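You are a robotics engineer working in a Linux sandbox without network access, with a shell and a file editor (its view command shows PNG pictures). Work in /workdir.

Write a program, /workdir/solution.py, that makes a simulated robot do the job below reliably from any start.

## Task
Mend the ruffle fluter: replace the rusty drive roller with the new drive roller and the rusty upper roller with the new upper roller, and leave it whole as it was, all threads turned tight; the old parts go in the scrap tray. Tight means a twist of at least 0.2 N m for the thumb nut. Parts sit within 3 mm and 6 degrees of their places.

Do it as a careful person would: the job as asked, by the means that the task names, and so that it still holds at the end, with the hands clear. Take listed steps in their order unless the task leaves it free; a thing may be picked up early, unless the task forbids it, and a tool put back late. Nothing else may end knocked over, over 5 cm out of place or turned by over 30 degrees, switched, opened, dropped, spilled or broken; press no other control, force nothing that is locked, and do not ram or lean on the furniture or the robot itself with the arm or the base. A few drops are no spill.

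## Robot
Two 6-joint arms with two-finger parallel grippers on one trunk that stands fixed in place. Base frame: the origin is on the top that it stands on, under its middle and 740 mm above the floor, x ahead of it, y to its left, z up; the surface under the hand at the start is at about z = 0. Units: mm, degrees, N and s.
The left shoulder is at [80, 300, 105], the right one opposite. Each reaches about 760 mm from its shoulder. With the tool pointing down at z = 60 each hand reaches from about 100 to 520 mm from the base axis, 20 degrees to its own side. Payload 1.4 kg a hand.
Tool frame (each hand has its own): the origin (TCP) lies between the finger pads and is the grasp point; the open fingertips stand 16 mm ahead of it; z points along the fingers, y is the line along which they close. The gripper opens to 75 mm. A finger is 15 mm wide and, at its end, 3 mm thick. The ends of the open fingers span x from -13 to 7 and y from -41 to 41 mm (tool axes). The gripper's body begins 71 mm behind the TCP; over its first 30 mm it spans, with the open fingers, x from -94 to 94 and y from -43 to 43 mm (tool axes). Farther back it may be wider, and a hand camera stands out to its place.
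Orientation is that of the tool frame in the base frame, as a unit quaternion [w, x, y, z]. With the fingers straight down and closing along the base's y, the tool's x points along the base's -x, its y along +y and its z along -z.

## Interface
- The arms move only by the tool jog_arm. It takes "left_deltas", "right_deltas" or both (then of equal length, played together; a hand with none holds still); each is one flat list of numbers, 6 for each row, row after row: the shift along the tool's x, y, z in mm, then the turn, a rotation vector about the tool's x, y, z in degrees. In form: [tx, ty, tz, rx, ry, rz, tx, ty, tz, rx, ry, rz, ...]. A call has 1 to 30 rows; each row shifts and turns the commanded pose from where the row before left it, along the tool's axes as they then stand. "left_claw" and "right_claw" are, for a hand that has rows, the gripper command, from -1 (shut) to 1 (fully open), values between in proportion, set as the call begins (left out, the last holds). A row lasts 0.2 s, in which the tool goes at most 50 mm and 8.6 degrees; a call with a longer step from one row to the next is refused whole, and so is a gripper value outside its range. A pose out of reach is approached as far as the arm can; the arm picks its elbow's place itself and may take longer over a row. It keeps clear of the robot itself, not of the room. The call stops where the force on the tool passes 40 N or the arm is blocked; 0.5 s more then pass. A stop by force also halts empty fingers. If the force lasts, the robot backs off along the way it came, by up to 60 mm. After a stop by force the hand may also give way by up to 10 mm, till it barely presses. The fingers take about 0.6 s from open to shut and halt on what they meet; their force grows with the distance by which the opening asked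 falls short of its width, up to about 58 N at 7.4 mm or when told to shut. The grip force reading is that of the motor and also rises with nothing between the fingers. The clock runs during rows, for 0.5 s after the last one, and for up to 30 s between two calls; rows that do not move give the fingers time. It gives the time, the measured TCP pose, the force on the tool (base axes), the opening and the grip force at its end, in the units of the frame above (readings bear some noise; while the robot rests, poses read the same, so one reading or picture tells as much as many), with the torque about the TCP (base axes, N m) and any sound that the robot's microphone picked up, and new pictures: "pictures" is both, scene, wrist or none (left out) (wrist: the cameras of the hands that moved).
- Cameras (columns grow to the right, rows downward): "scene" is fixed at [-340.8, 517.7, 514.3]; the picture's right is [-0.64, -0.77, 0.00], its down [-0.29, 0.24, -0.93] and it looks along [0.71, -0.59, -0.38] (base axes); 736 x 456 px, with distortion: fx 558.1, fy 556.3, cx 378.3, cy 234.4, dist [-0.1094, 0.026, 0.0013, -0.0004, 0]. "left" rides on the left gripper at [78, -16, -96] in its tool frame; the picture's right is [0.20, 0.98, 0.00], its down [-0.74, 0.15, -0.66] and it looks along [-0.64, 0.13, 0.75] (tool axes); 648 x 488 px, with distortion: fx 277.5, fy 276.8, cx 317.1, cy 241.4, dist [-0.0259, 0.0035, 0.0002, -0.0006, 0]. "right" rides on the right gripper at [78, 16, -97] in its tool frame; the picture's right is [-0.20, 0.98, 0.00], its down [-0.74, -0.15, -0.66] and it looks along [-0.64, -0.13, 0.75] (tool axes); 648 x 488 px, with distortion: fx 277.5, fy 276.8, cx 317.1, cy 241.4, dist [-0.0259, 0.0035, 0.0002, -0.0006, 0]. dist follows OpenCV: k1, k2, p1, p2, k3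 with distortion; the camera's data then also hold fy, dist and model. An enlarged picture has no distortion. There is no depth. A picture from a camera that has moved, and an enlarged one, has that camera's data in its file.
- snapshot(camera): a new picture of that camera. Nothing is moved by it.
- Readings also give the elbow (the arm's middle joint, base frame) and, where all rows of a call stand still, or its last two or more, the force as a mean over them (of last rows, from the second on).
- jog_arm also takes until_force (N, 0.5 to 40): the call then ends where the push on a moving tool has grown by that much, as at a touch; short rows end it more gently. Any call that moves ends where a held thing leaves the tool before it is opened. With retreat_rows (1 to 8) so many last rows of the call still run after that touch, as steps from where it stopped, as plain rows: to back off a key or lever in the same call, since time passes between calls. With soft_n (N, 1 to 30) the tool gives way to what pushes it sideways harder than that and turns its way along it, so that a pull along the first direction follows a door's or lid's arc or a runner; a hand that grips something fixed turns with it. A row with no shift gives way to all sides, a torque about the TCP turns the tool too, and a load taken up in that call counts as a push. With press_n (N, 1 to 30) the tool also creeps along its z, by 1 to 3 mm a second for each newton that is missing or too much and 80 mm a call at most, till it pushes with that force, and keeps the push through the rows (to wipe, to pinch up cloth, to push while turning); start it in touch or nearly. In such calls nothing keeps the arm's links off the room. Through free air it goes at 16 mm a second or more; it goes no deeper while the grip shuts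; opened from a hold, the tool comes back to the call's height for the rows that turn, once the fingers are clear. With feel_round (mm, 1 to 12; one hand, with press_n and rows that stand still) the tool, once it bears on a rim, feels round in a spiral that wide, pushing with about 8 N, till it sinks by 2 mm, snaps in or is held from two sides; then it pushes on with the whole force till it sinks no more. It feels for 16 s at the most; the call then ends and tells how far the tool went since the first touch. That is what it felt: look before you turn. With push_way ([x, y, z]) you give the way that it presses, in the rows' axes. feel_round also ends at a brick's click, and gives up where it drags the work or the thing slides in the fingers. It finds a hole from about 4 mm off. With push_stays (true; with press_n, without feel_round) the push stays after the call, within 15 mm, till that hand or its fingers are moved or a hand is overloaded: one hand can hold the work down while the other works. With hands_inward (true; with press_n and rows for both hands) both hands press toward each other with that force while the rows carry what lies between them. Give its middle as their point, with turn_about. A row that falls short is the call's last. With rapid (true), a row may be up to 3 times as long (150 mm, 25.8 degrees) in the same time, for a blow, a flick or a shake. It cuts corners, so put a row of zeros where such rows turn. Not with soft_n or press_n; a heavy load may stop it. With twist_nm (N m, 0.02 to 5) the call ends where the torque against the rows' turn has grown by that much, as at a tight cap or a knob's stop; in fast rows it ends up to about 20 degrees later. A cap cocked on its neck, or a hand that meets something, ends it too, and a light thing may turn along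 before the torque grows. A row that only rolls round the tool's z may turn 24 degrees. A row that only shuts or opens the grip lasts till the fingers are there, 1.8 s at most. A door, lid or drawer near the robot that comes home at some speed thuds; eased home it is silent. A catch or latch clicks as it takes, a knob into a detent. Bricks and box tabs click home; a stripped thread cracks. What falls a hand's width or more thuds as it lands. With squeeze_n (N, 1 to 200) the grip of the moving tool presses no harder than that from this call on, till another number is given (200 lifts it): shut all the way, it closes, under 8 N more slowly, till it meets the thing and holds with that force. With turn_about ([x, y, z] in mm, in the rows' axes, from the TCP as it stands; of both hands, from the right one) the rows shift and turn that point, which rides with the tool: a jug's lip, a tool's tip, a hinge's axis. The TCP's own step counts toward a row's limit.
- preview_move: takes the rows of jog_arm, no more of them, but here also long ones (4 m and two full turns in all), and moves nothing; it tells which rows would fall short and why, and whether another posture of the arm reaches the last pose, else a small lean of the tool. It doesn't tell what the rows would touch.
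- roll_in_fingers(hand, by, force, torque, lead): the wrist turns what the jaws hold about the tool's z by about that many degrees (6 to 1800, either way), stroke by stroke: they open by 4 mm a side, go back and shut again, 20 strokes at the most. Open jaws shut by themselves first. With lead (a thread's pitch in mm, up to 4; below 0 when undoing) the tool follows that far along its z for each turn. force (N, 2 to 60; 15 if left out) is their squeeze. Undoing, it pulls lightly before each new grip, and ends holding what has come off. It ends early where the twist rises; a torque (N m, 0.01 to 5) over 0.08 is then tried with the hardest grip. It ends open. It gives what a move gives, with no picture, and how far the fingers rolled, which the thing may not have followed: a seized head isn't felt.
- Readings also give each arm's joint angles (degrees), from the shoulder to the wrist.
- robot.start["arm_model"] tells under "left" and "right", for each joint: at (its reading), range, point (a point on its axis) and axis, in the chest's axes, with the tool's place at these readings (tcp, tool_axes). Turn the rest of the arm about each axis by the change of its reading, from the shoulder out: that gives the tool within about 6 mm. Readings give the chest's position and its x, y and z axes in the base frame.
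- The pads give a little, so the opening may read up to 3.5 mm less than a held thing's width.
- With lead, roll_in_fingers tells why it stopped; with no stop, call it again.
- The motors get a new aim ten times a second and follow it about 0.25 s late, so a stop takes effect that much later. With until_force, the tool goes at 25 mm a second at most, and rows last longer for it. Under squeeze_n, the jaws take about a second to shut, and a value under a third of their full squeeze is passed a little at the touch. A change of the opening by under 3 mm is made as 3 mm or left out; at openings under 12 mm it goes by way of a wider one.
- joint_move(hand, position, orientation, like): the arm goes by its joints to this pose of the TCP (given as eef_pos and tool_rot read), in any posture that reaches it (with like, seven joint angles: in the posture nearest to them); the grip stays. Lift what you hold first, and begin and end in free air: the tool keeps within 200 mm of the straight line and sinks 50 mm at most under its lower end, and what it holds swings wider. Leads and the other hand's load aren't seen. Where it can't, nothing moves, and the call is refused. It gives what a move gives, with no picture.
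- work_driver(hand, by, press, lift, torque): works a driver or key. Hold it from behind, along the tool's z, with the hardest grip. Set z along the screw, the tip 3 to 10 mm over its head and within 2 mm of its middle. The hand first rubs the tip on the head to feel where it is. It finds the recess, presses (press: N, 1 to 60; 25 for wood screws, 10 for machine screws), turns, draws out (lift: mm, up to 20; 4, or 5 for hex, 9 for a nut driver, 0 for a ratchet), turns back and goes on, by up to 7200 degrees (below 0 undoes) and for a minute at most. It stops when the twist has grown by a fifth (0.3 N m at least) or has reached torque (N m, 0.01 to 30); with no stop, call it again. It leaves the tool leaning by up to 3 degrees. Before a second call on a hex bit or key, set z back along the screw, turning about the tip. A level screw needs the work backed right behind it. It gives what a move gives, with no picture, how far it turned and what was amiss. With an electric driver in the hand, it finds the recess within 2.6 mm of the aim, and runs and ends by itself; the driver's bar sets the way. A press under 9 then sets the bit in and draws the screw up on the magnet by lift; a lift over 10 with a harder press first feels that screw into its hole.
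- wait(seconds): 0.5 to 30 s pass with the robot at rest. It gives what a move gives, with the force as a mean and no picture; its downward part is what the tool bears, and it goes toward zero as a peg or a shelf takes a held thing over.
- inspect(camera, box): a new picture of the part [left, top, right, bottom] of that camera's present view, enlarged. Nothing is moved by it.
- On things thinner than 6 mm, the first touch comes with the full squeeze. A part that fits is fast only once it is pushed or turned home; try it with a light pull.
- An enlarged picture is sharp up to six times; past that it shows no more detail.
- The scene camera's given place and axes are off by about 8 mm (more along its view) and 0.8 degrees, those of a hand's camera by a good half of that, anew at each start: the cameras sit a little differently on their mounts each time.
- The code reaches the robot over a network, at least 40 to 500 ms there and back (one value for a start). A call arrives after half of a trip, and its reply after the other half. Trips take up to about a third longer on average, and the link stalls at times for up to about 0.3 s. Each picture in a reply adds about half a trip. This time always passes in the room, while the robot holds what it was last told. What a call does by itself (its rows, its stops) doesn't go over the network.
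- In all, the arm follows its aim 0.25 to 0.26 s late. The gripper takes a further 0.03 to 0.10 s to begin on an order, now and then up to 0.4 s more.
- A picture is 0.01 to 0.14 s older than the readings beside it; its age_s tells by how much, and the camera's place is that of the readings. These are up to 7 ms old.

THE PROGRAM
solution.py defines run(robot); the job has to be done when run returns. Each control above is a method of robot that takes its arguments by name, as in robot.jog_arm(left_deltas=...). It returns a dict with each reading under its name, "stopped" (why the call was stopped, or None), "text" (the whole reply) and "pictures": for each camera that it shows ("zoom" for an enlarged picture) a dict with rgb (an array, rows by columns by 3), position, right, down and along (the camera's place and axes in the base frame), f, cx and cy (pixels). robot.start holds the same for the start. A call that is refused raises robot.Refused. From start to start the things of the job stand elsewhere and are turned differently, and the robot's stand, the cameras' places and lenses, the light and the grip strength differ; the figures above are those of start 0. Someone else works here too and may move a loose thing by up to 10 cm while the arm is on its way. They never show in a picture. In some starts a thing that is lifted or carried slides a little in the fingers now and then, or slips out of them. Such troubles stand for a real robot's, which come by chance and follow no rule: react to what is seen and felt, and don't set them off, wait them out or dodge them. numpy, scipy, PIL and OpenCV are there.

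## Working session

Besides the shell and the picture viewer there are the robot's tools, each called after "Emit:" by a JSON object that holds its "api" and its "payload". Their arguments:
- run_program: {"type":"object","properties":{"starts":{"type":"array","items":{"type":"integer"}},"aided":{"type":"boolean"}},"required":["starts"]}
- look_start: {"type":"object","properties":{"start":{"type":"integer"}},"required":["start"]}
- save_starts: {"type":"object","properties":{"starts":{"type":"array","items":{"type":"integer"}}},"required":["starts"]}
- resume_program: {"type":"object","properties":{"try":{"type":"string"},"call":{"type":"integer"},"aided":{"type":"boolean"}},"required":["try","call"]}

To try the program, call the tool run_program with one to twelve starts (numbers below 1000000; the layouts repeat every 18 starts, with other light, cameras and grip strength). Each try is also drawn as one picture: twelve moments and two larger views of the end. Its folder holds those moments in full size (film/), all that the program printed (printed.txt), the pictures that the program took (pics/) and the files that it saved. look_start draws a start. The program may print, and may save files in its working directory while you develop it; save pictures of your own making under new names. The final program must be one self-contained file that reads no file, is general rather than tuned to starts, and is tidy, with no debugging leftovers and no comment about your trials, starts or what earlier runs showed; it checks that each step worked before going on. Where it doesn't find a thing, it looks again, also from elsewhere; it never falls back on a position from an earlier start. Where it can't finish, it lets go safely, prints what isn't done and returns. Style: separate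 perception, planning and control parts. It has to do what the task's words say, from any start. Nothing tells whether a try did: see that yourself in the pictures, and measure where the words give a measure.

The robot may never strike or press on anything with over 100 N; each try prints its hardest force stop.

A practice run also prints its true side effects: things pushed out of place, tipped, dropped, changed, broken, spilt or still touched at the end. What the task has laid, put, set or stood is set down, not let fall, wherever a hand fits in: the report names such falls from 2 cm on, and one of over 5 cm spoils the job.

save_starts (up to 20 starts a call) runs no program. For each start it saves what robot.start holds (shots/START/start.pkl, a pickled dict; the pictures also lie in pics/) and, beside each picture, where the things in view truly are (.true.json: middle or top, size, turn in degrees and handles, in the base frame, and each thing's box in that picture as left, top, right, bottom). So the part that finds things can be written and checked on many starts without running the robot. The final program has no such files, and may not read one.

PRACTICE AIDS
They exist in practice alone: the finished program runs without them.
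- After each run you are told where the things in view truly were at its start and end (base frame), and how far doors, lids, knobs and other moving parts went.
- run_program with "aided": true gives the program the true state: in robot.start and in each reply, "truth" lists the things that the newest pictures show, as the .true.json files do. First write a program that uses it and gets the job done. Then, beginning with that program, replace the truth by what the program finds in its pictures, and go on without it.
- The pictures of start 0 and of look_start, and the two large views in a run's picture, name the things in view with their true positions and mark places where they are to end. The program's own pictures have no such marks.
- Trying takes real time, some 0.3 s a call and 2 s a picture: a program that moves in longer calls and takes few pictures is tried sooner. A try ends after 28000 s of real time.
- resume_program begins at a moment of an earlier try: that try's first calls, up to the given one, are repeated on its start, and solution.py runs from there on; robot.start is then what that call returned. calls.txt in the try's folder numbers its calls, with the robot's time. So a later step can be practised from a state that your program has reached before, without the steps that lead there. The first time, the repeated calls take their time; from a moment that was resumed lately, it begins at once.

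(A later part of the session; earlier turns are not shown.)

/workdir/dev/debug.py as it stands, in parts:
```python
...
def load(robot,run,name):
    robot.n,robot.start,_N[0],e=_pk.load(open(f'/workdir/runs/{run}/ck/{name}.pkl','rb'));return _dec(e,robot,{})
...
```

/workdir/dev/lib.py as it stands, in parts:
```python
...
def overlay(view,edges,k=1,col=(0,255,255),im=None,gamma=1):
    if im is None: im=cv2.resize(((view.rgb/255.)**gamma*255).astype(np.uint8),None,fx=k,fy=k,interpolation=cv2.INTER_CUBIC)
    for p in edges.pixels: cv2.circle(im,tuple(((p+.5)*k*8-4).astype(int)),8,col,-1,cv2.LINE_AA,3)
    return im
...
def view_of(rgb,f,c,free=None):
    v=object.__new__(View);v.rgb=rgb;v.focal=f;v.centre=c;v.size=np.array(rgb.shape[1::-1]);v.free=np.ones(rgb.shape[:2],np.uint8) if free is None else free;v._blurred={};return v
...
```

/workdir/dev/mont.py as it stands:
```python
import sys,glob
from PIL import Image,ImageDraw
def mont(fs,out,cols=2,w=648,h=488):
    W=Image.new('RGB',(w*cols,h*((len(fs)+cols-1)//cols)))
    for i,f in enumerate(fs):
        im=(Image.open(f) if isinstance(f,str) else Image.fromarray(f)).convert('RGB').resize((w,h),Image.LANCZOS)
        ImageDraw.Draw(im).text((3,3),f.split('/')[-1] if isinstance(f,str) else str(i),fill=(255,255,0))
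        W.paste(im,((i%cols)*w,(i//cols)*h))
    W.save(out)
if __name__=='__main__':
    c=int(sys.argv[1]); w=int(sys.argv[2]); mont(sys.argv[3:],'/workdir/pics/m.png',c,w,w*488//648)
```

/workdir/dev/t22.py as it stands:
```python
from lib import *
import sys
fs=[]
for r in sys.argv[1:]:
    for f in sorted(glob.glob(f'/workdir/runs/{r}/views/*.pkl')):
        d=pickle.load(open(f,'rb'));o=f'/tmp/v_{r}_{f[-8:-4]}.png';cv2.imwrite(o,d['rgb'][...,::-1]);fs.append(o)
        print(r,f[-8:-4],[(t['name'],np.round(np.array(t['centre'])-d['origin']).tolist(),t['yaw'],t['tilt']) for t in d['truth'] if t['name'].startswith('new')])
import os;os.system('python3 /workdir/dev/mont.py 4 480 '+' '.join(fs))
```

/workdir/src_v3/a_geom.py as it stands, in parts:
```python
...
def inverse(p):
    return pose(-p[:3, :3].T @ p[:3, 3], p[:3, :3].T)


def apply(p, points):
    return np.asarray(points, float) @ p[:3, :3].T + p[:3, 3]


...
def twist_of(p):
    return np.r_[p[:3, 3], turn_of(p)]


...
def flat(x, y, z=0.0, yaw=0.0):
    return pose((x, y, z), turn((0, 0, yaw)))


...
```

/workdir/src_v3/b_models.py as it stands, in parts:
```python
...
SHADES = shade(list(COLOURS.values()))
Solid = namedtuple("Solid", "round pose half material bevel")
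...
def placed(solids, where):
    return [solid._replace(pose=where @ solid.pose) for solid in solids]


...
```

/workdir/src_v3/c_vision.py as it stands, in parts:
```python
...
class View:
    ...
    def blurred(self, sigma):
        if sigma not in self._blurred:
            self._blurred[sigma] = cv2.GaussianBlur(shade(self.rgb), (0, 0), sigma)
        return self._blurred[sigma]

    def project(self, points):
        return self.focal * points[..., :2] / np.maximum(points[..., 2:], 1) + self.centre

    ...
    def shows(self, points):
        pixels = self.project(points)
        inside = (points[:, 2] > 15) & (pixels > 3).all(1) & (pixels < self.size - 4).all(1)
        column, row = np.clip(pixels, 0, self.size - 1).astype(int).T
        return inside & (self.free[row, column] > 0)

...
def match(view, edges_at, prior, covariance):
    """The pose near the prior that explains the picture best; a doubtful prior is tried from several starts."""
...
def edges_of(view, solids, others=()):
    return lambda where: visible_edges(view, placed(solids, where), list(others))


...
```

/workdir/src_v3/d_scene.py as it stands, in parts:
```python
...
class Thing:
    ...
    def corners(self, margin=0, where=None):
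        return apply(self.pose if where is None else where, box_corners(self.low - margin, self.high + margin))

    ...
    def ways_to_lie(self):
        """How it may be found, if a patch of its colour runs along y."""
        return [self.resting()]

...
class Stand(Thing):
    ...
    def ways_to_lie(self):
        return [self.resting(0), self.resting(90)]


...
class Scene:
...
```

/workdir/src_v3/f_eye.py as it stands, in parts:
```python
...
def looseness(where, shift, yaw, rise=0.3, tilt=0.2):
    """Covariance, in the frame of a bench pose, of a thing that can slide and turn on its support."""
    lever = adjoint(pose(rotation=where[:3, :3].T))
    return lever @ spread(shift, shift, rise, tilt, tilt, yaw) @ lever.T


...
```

View /workdir/pics/m.png

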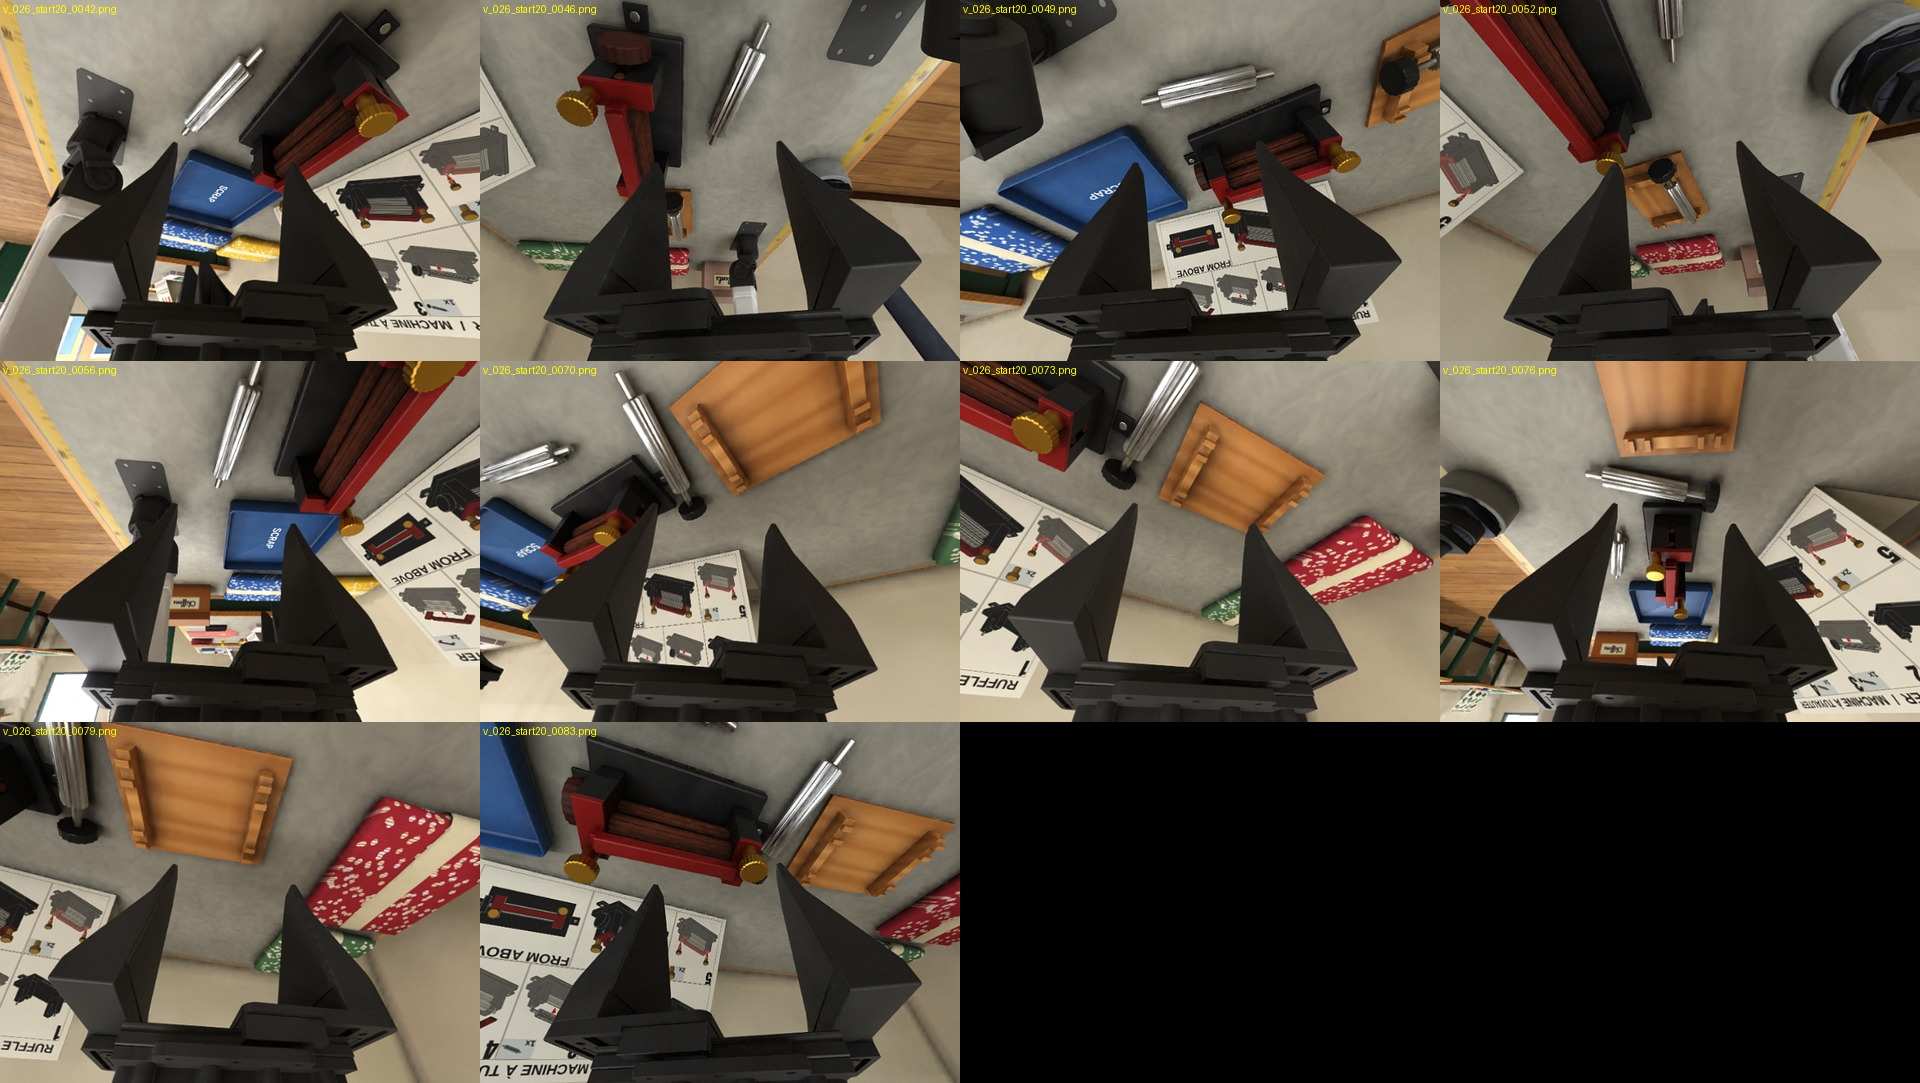

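```bash
cd /workdir/dev && python3 t22.py 026_start23 026_start24 | cut -c1-170
```

```text
026_start23 0046 [('new drive roller', [-37.0, 271.0, 35.0], -145.0, 90), ('new upper roller', [-121.0, -59.0, 17.0], 68.0, 87)]
026_start23 0049 [('new drive roller', [-37.0, 271.0, 35.0], -145.0, 90), ('new upper roller', [-121.0, -59.0, 17.0], 68.0, 87)]
026_start23 0052 [('new drive roller', [-37.0, 271.0, 35.0], -145.0, 90), ('new upper roller', [-121.0, -59.0, 17.0], 68.0, 87)]
026_start23 0056 [('new drive roller', [-37.0, 271.0, 35.0], -145.0, 90), ('new upper roller', [-121.0, -59.0, 17.0], 68.0, 87)]
026_start23 0059 [('new drive roller', [-37.0, 271.0, 35.0], -145.0, 90), ('new upper roller', [-121.0, -59.0, 17.0], 68.0, 87)]
026_start24 0046 [('new drive roller', [-19.0, 250.0, 35.0], -167.0, 90), ('new upper roller', [-109.0, -30.0, 14.0], -144.0, 90)]
026_start24 0049 [('new drive roller', [-19.0, 250.0, 35.0], -167.0, 90), ('new upper roller', [-109.0, -30.0, 14.0], -144.0, 90)]
026_start24 0052 [('new drive roller', [-19.0, 250.0, 35.0], -167.0, 90), ('new upper roller', [-109.0, -30.0, 14.0], -144.0, 90)]
026_start24 0056 [('new drive roller', [-19.0, 250.0, 35.0], -167.0, 90), ('new upper roller', [-109.0, -30.0, 14.0], -144.0, 90)]
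026_start24 0059 [('new drive roller', [-19.0, 250.0, 35.0], -167.0, 90), ('new upper roller', [-109.0, -30.0, 14.0], -144.0, 90)]
026_start24 0073 [('new drive roller', [-54.0, 159.0, 18.0], 52.0, 87), ('new upper roller', [-109.0, -30.0, 14.0], -144.0, 90)]
026_start24 0076 [('new drive roller', [-54.0, 159.0, 18.0], 52.0, 87), ('new upper roller', [-109.0, -30.0, 14.0], -144.0, 90)]
026_start24 0079 [('new drive roller', [-54.0, 159.0, 18.0], 52.0, 87), ('new upper roller', [-109.0, -30.0, 14.0], -144.0, 90)]
026_start24 0083 [('new drive roller', [-54.0, 159.0, 18.0], 52.0, 87), ('new upper roller', [-109.0, -30.0, 14.0], -144.0, 90)]
026_start24 0087 [('new drive roller', [-54.0, 159.0, 18.0], 52.0, 87), ('new upper roller', [-109.0, -30.0, 14.0], -144.0, 90)]
```

View /workdir/pics/m.png

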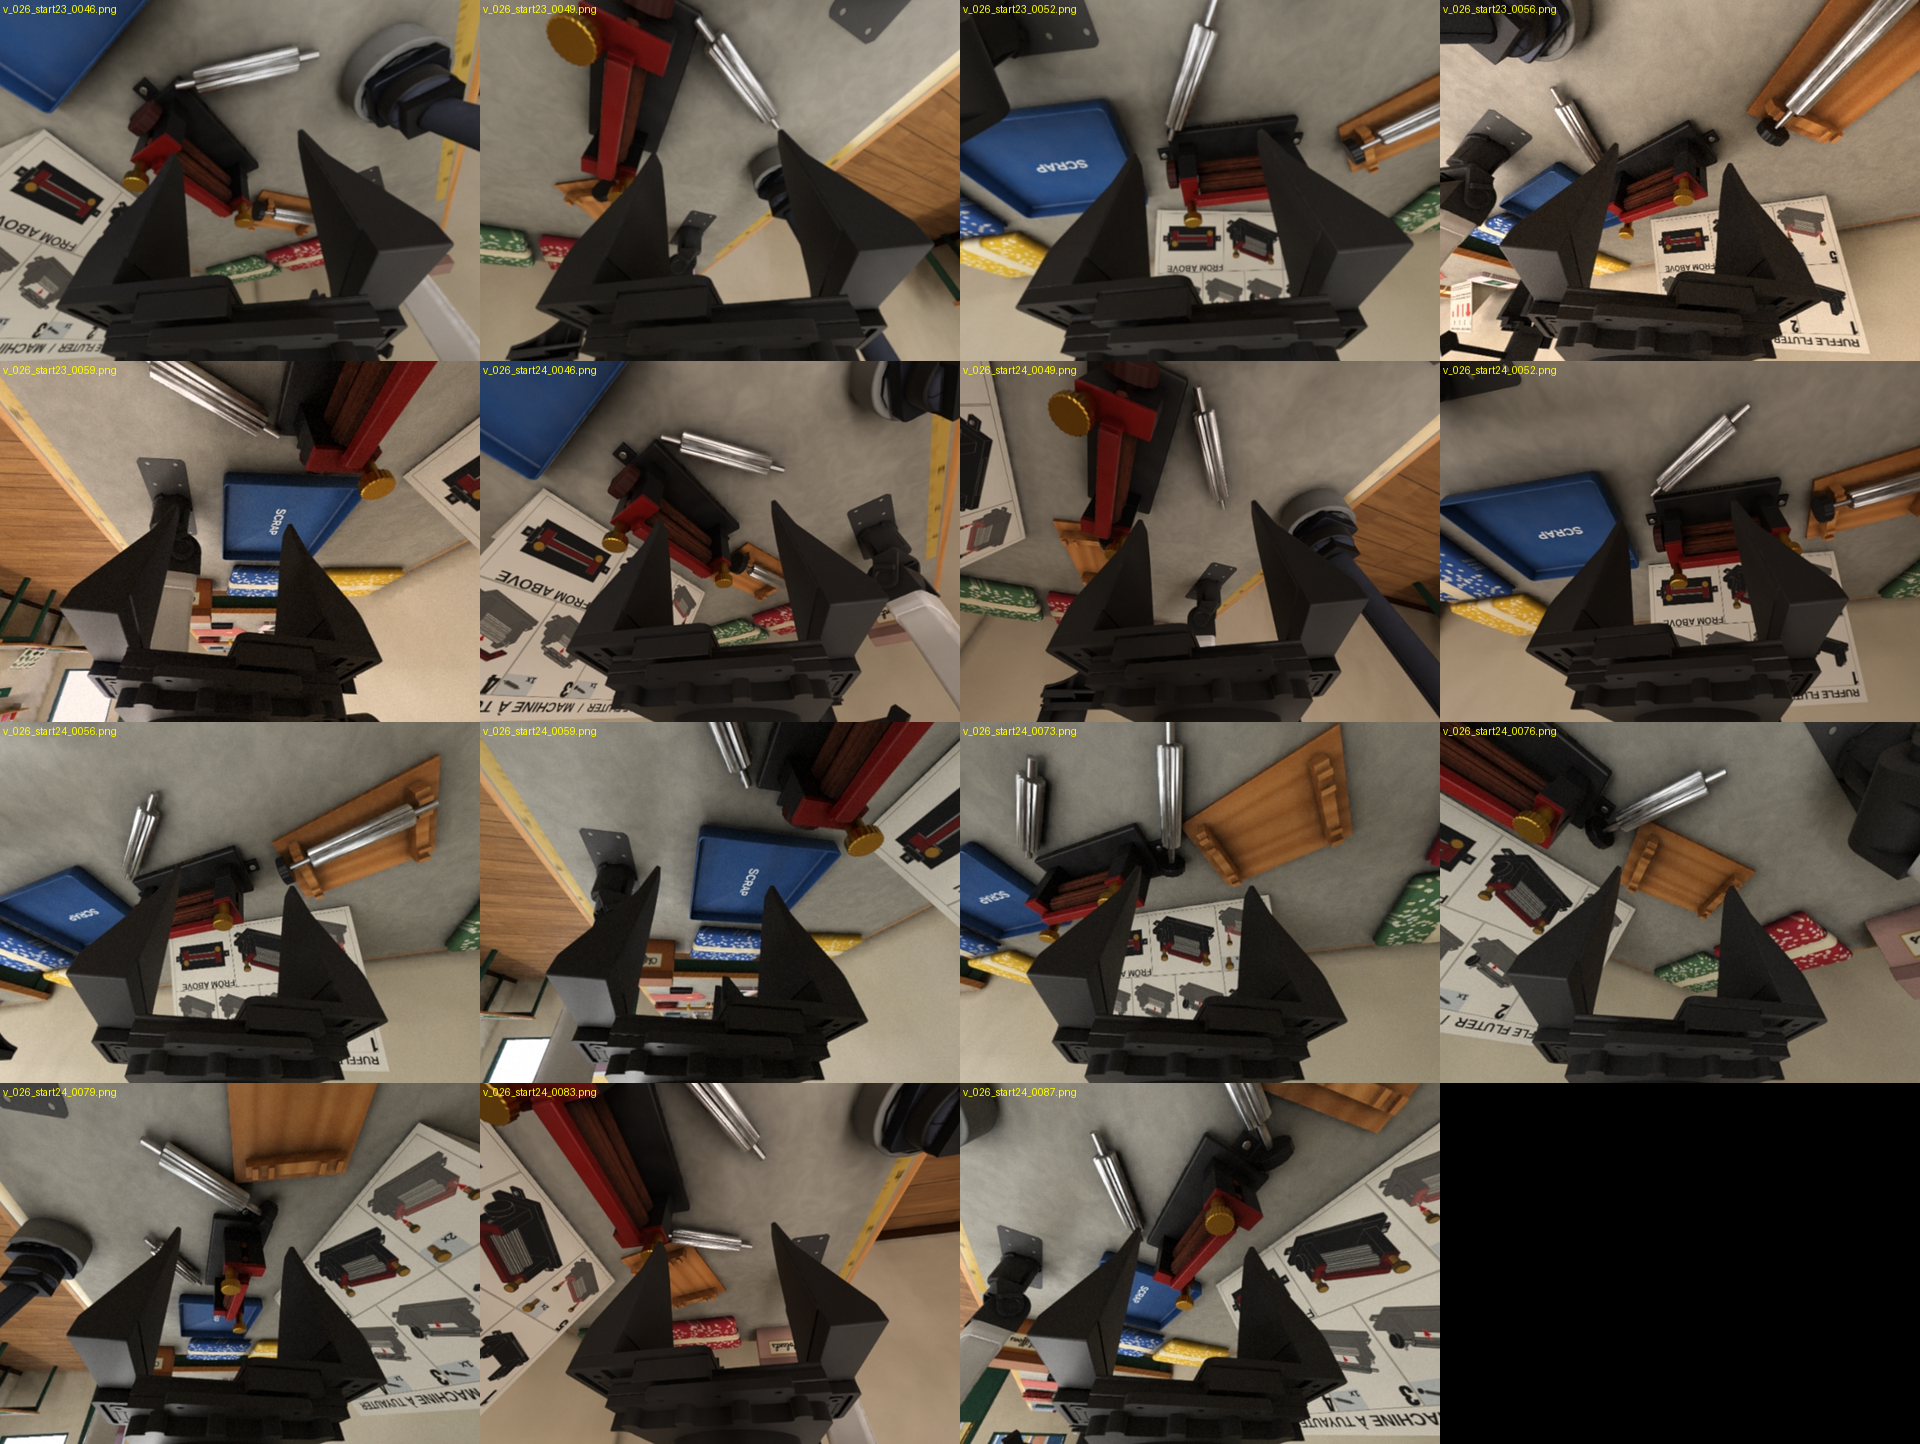

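```bash
cd /workdir/dev && cat > t23.py <<'E'
from lib import *
import os
def disc(r): return cv2.getStructuringElement(cv2.MORPH_ELLIPSE,(2*int(r)+1,)*2)
def steel(view):
    sh=view.blurred(1);L=view.blurred(.6)[...,0]
    plain=(np.linalg.norm(sh[...,1:],axis=2)<0.6)&(sh[...,0]>4.2)&(view.free>0)
    tab=np.median(sh[plain],axis=0)
    k=view.focal/277
    ridge=cv2.morphologyEx(L,cv2.MORPH_TOPHAT,disc(5*k))
    neutral=np.linalg.norm(sh[...,1:]-tab[1:],axis=2)<0.2
    g=(ridge>0.25)&neutral&(L>tab[0]+0.1)
    m=cv2.morphologyEx(g.astype(np.uint8),cv2.MORPH_CLOSE,disc(5*k))
    return g,m
fs=[]
for f in sorted(glob.glob('/workdir/runs/026*/views/*.pkl')):
    d=pickle.load(open(f,'rb'));v=view_of(d['rgb'],d['f'],d['c'],d['free'])
    g,m=steel(v);m=cv2.morphologyEx(m*v.free,cv2.MORPH_OPEN,np.ones((4,4),np.uint8))
    im=d['rgb'].copy();im[m>0]=(0,255,0);im[g&(v.free>0)]=(255,0,255)
    o=f'/tmp/g_{f[-24:-15]}_{f[-8:-4]}.png';cv2.imwrite(o,im[:330,:,::-1]);fs.append(o)
os.system('python3 /workdir/dev/mont.py 5 390 '+' '.join(fs))
E
python3 t23.py
```

```text
(no output)
```

View /workdir/pics/m.png

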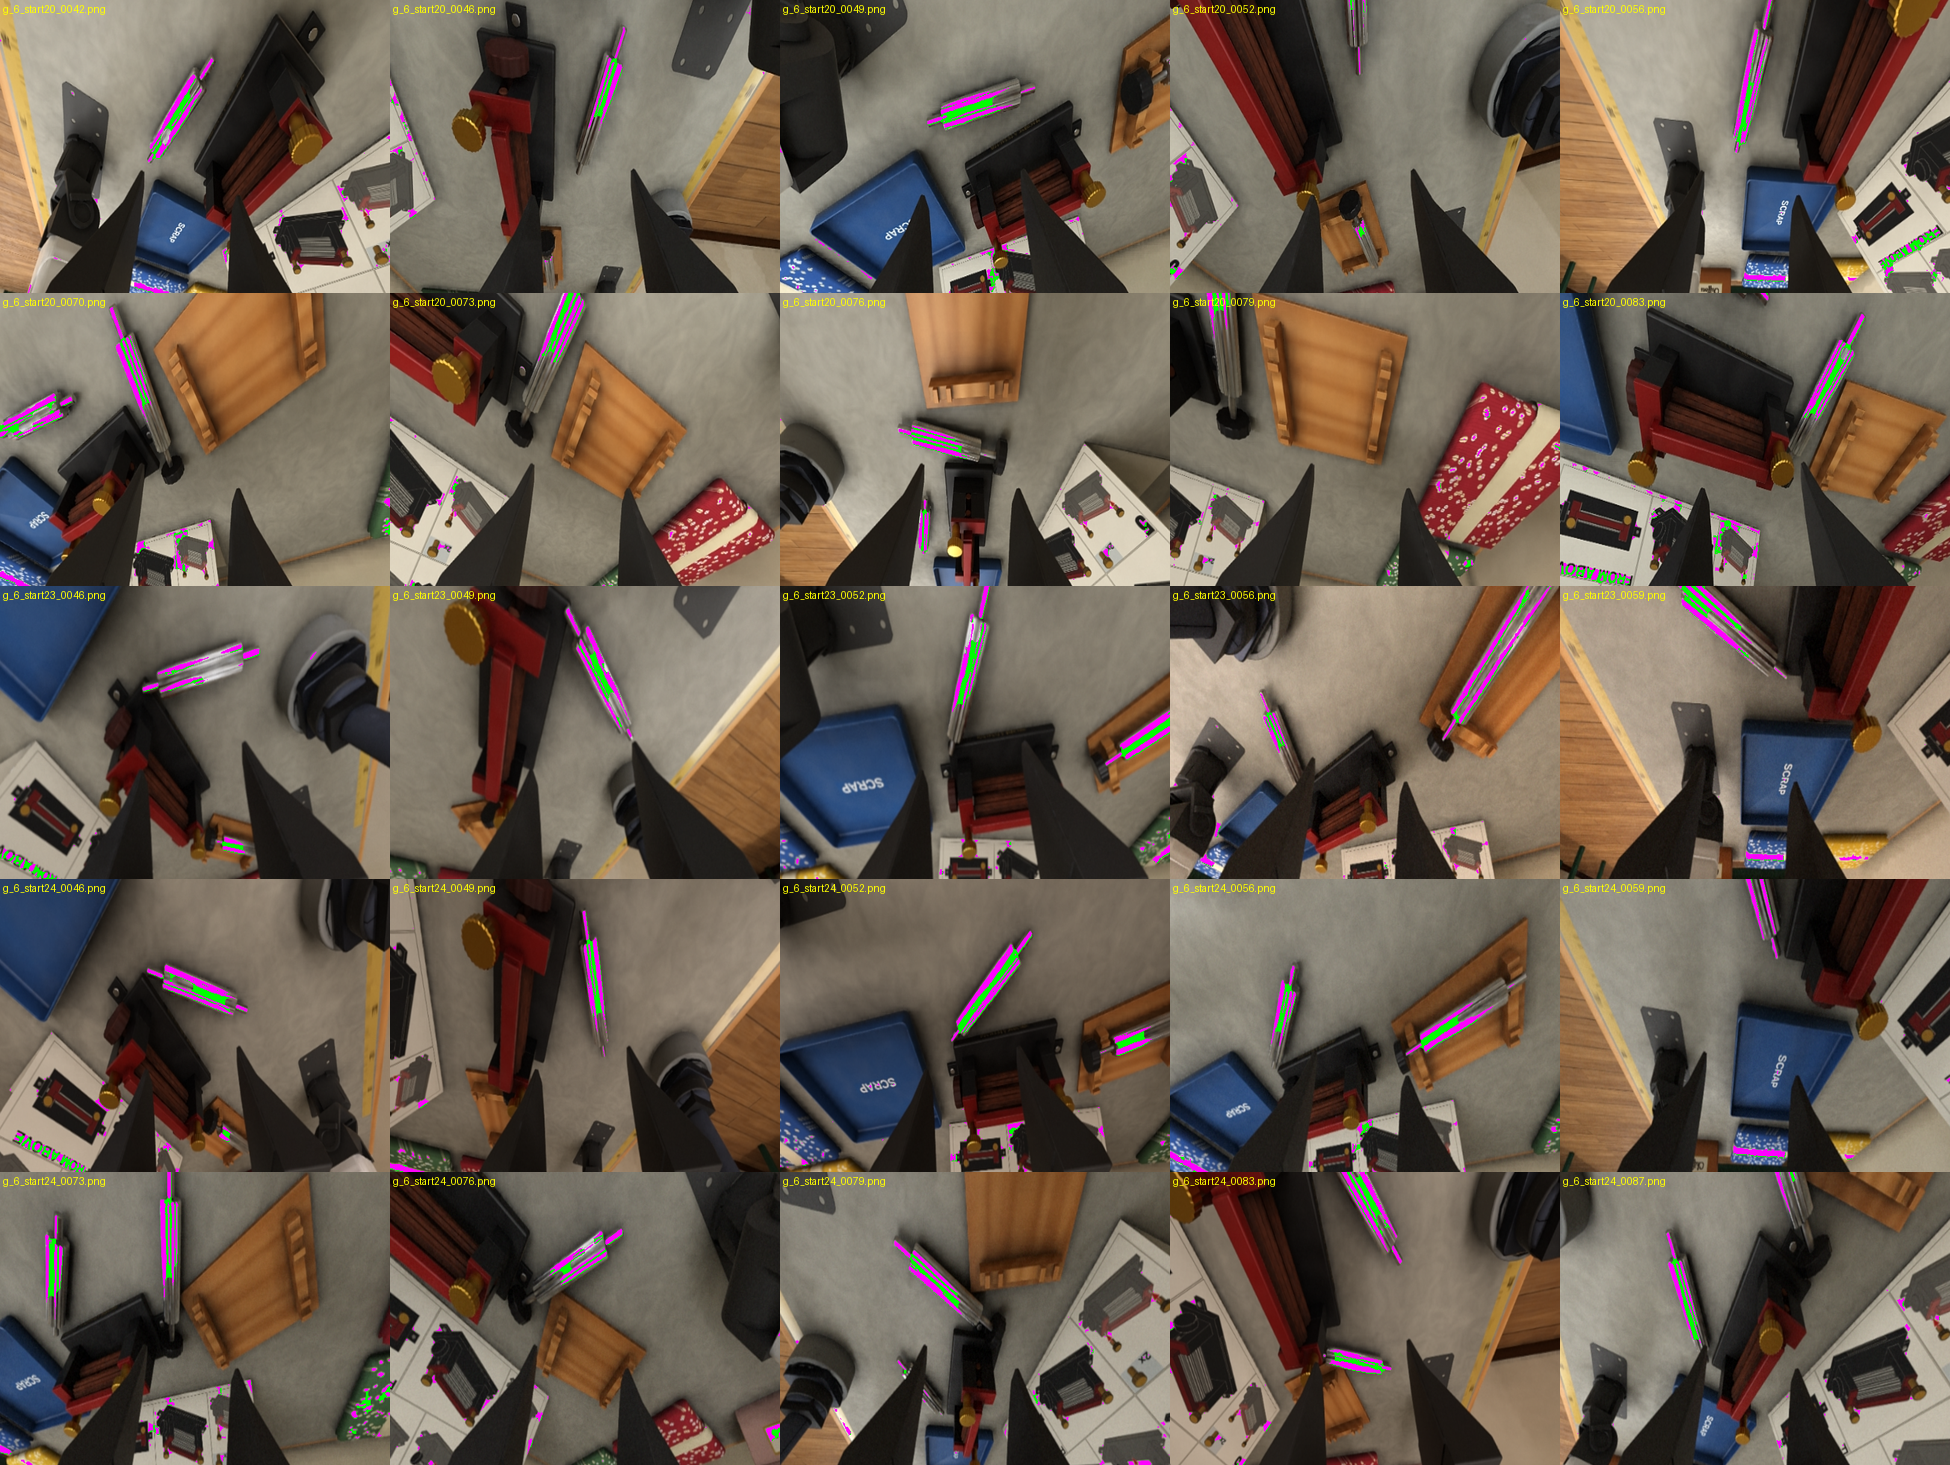

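```bash
cd /workdir/dev && sed -i 's/g=(ridge>0.25)&neutral&(L>tab\[0\]+0.1)/g=(ridge>0.15)\&neutral\&(L>tab[0]-0.45)/; s/TOPHAT,disc(5\*k)/TOPHAT,disc(7*k)/' t23.py && python3 t23.py
```

```text
(no output)
```

View /workdir/pics/m.png

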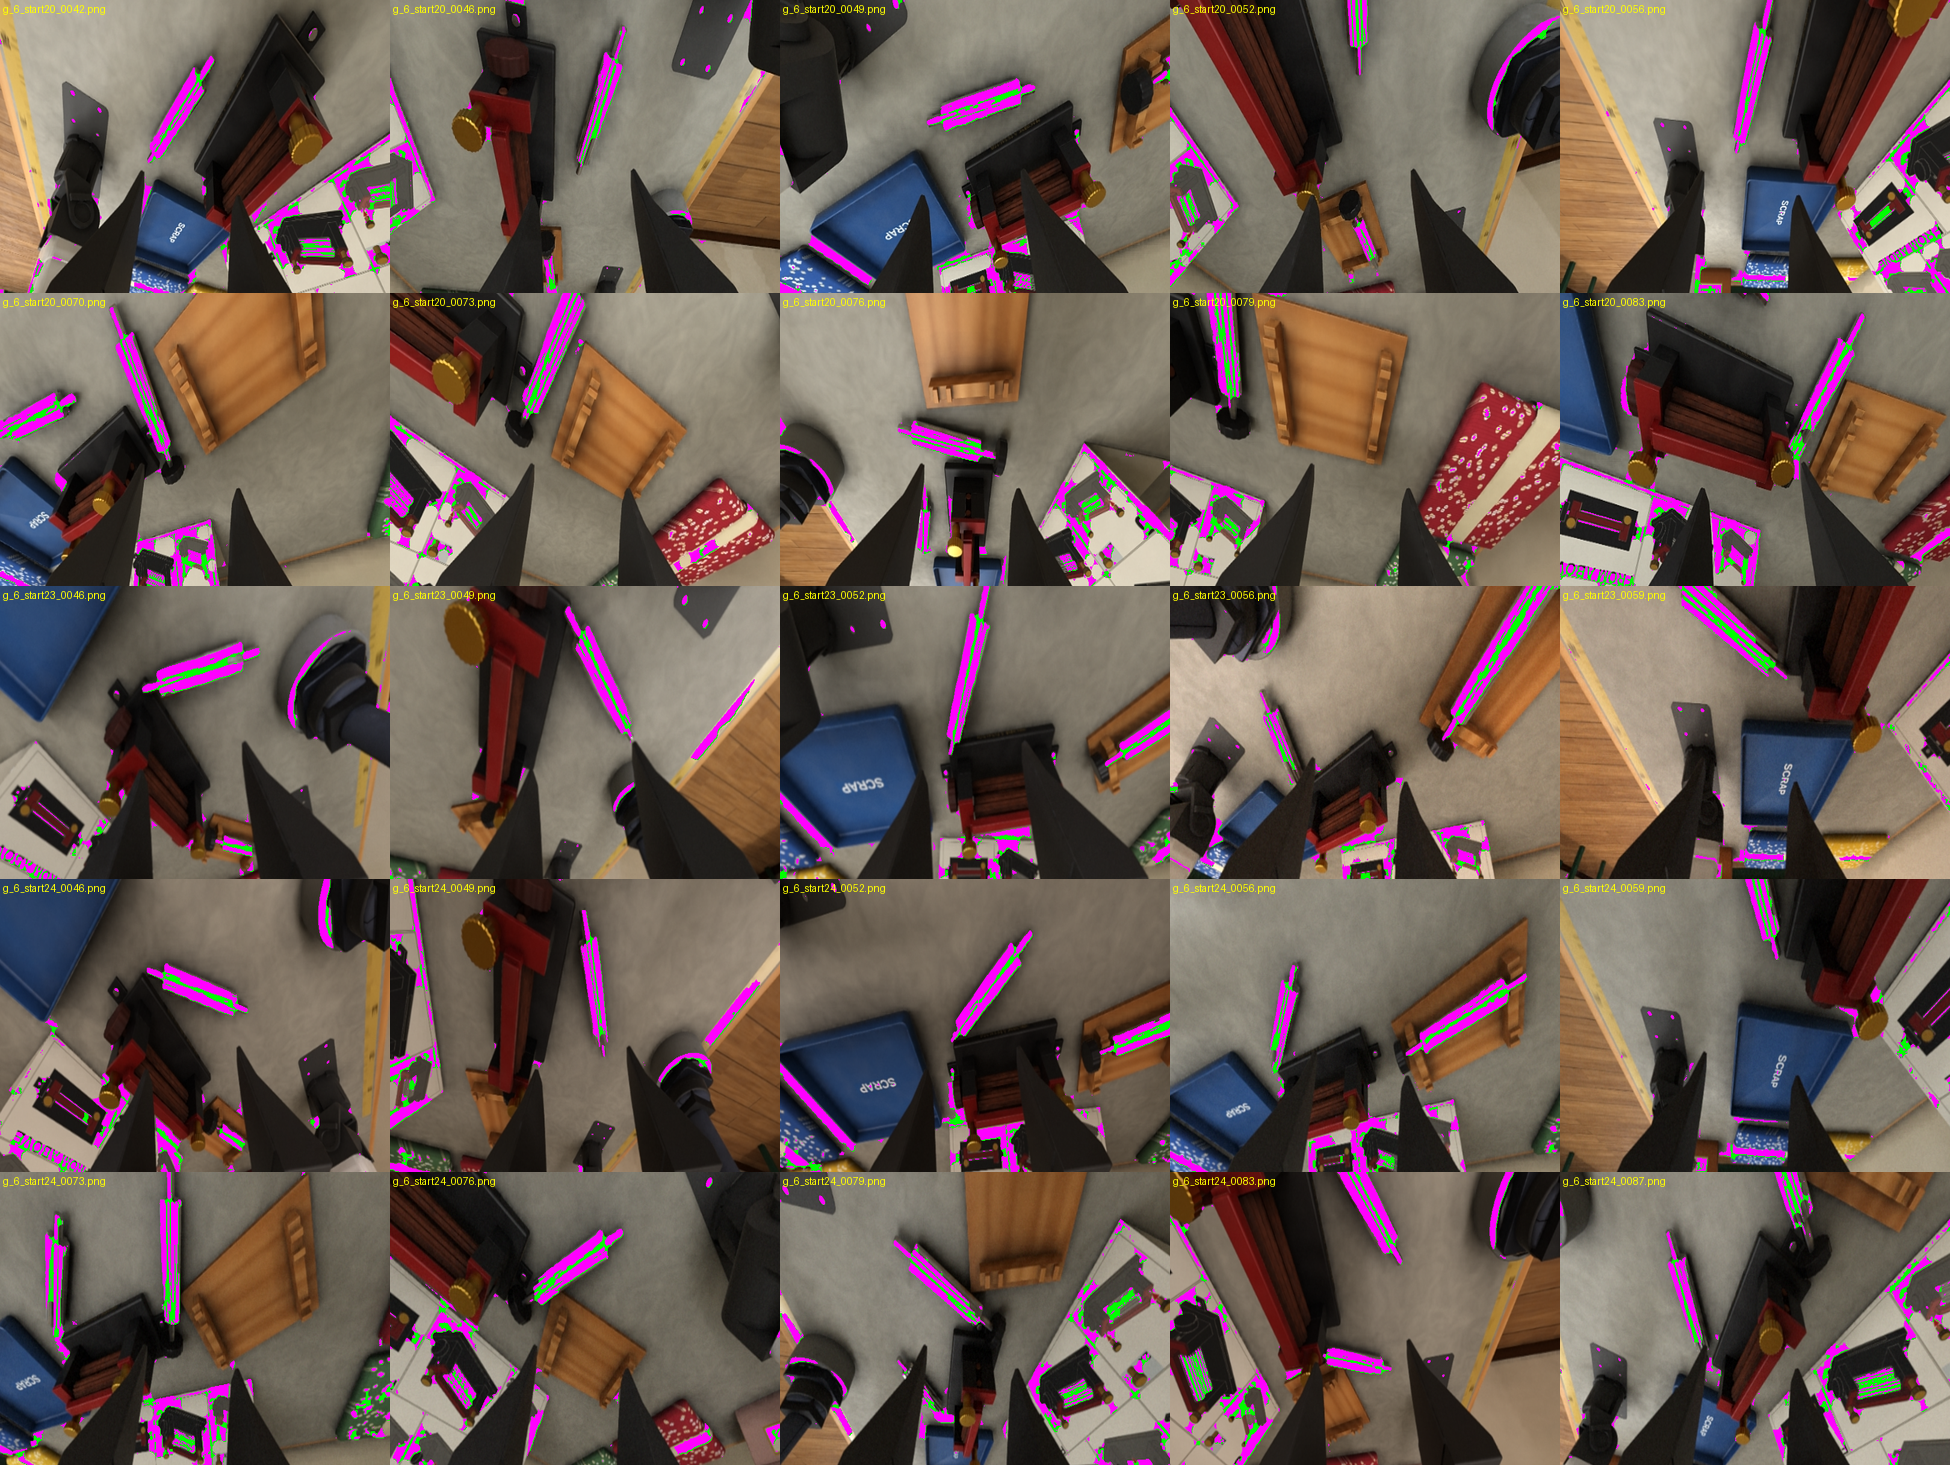

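```bash
cd /workdir/dev && cat > t24.py <<'E'
from lib import *
import lib,os
es=edge_strength
def es2(gradients,steps,sigma):
    weak=(np.abs(np.abs(steps)-np.abs(SHADES[0]-SHADES[4])).max(1)<1e-4)[:,None]
    return np.where(weak,np.maximum(es(gradients,steps,sigma),es(gradients,-steps,sigma)),es(gradients,steps,sigma))
def zoom(v,P):
    px=np.clip(v.project(P),0,v.size);size=v.size*np.clip((np.ptp(px,axis=0)/v.size).max()*1.1,1/6,1);c=np.clip((px.min(0)+px.max(0)-size)/2,0,v.size-size)
    k=v.size[0]/size[0];M=np.array([[k,0,-k*c[0]],[0,k,-k*c[1]]])
    return view_of(cv2.warpAffine(v.rgb,M,tuple(map(int,v.size)),flags=cv2.INTER_CUBIC),v.focal*k,(v.centre-c)*k,cv2.warpAffine(v.free,M,tuple(map(int,v.size)),flags=0))
if __name__=='__main__':
  S=Scene();fs=[];rng=np.random.default_rng(0)
  for f in sorted(glob.glob('/workdir/runs/026*/views/*.pkl')):
    d=pickle.load(open(f,'rb'));v=view_of(d['rgb'],d['f'],d['c'],d['free']);C=inverse(d['camera'])
    for th in(S.new_upper,S.new_drive):
        t=[t for t in d['truth'] if t['name']==th.name]
        if not t or t[0]['centre'][2]>25: continue
        t=t[0];W=flat(*(t['centre']-d['origin'])[:2],0,t['yaw']+180)@th.ways_to_lie()[0]
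        if v.shows(apply(C,th.corners(0,W))).mean()<.7: continue
        z=zoom(v,apply(C,th.corners(20,W)));oth=placed([Solid(*s) for s in d['known']],C);out=[]
        P=W@flat(*rng.normal(0,(3,6)),0,rng.normal(0,3))
        for fn in(es,es2):
            lib.edge_strength=fn;m=match(z,edges_of(z,th.solids,oth),C@P,looseness(P,12,8,1,1))
            out.append(f"{m.score:.2f} {twist_of(inverse(W)@d['camera']@m.pose)[[0,1,5]].round(1)}")
            if fn is es: o=f'/tmp/z{len(fs)}.png';cv2.imwrite(o,overlay(z,edges_of(z,th.solids,oth)(m.pose))[...,::-1]);fs.append(o)
        print(f[-22:-4],th.name[4:9],*out,sep='   ')
  os.system('python3 /workdir/dev/mont.py 5 390 '+' '.join(fs))
E
python3 t24.py
```

```text
start20/views/0042   upper   0.40 [ 1.7 -1.  -0.7]   0.64 [ 1.7 -1.1 -0.9]
start20/views/0046   upper   0.61 [ 0.6  0.2 -1.3]   0.69 [ 0.1 -1.6 -0.8]
start20/views/0049   upper   0.48 [-0.1  0.5 -0.6]   0.68 [-1.7  0.5  1.1]
start20/views/0070   upper   0.37 [-2.3  1.3  0.4]   0.63 [-1.2  1.1 -1.4]
start20/views/0070   drive   0.67 [ -1.2 -21.8  -1.1]   0.63 [ -1.  -13.1  -1.7]
start20/views/0076   upper   0.50 [-4.3 -2.8 -0.6]   0.58 [-2.5  2.2 -2.7]
start20/views/0076   drive   0.48 [ -1.5 -18.4  -3.1]   0.50 [ -1.5 -18.4  -3.1]
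start20/views/0083   drive   0.39 [ -1.  -20.4   4.7]   0.50 [  3.7 -20.2   3.3]
start23/views/0046   upper   0.38 [ 0.3 -1.2 -1.2]   0.48 [ 1.5 -0.3 -1.4]
start23/views/0049   upper   0.46 [-1.5 -1.9 -3.2]   0.50 [-1.5 -2.  -3.2]
start24/views/0046   upper   0.45 [-3.5  0.3  0.1]   0.69 [-3.5  0.3  0. ]
start24/views/0049   upper   0.46 [ 1.6  0.7 -0.6]   0.65 [ 1.5  0.7 -0.7]
start24/views/0052   upper   0.47 [ 1.1  0.2 -0.3]   0.75 [-3.9  0.3  0. ]
start24/views/0056   upper   0.58 [-0.9  1.3  0.4]   0.53 [ 4.2 -1.   1.1]
start24/views/0073   upper   0.58 [-0.4  2.4  0.1]   0.73 [-0.5  2.   0.3]
start24/views/0076   drive   0.35 [  1.4 -22.2  15. ]   0.34 [ 0.7 10.   5.2]
start24/views/0079   upper   0.41 [-7.8 -2.3  0.5]   0.46 [ 2.6  5.4 -1.6]
start24/views/0079   drive   0.43 [  2.1 -20.   10.6]   0.41 [ -2.  -13.    7.1]
start24/views/0083   drive   0.19 [-12.2  23.5  11.4]   0.29 [ 4.9 11.2  3.4]
start24/views/0087   upper   0.65 [-0.1  0.4  0.2]   0.54 [6.6 2.3 0.8]
```

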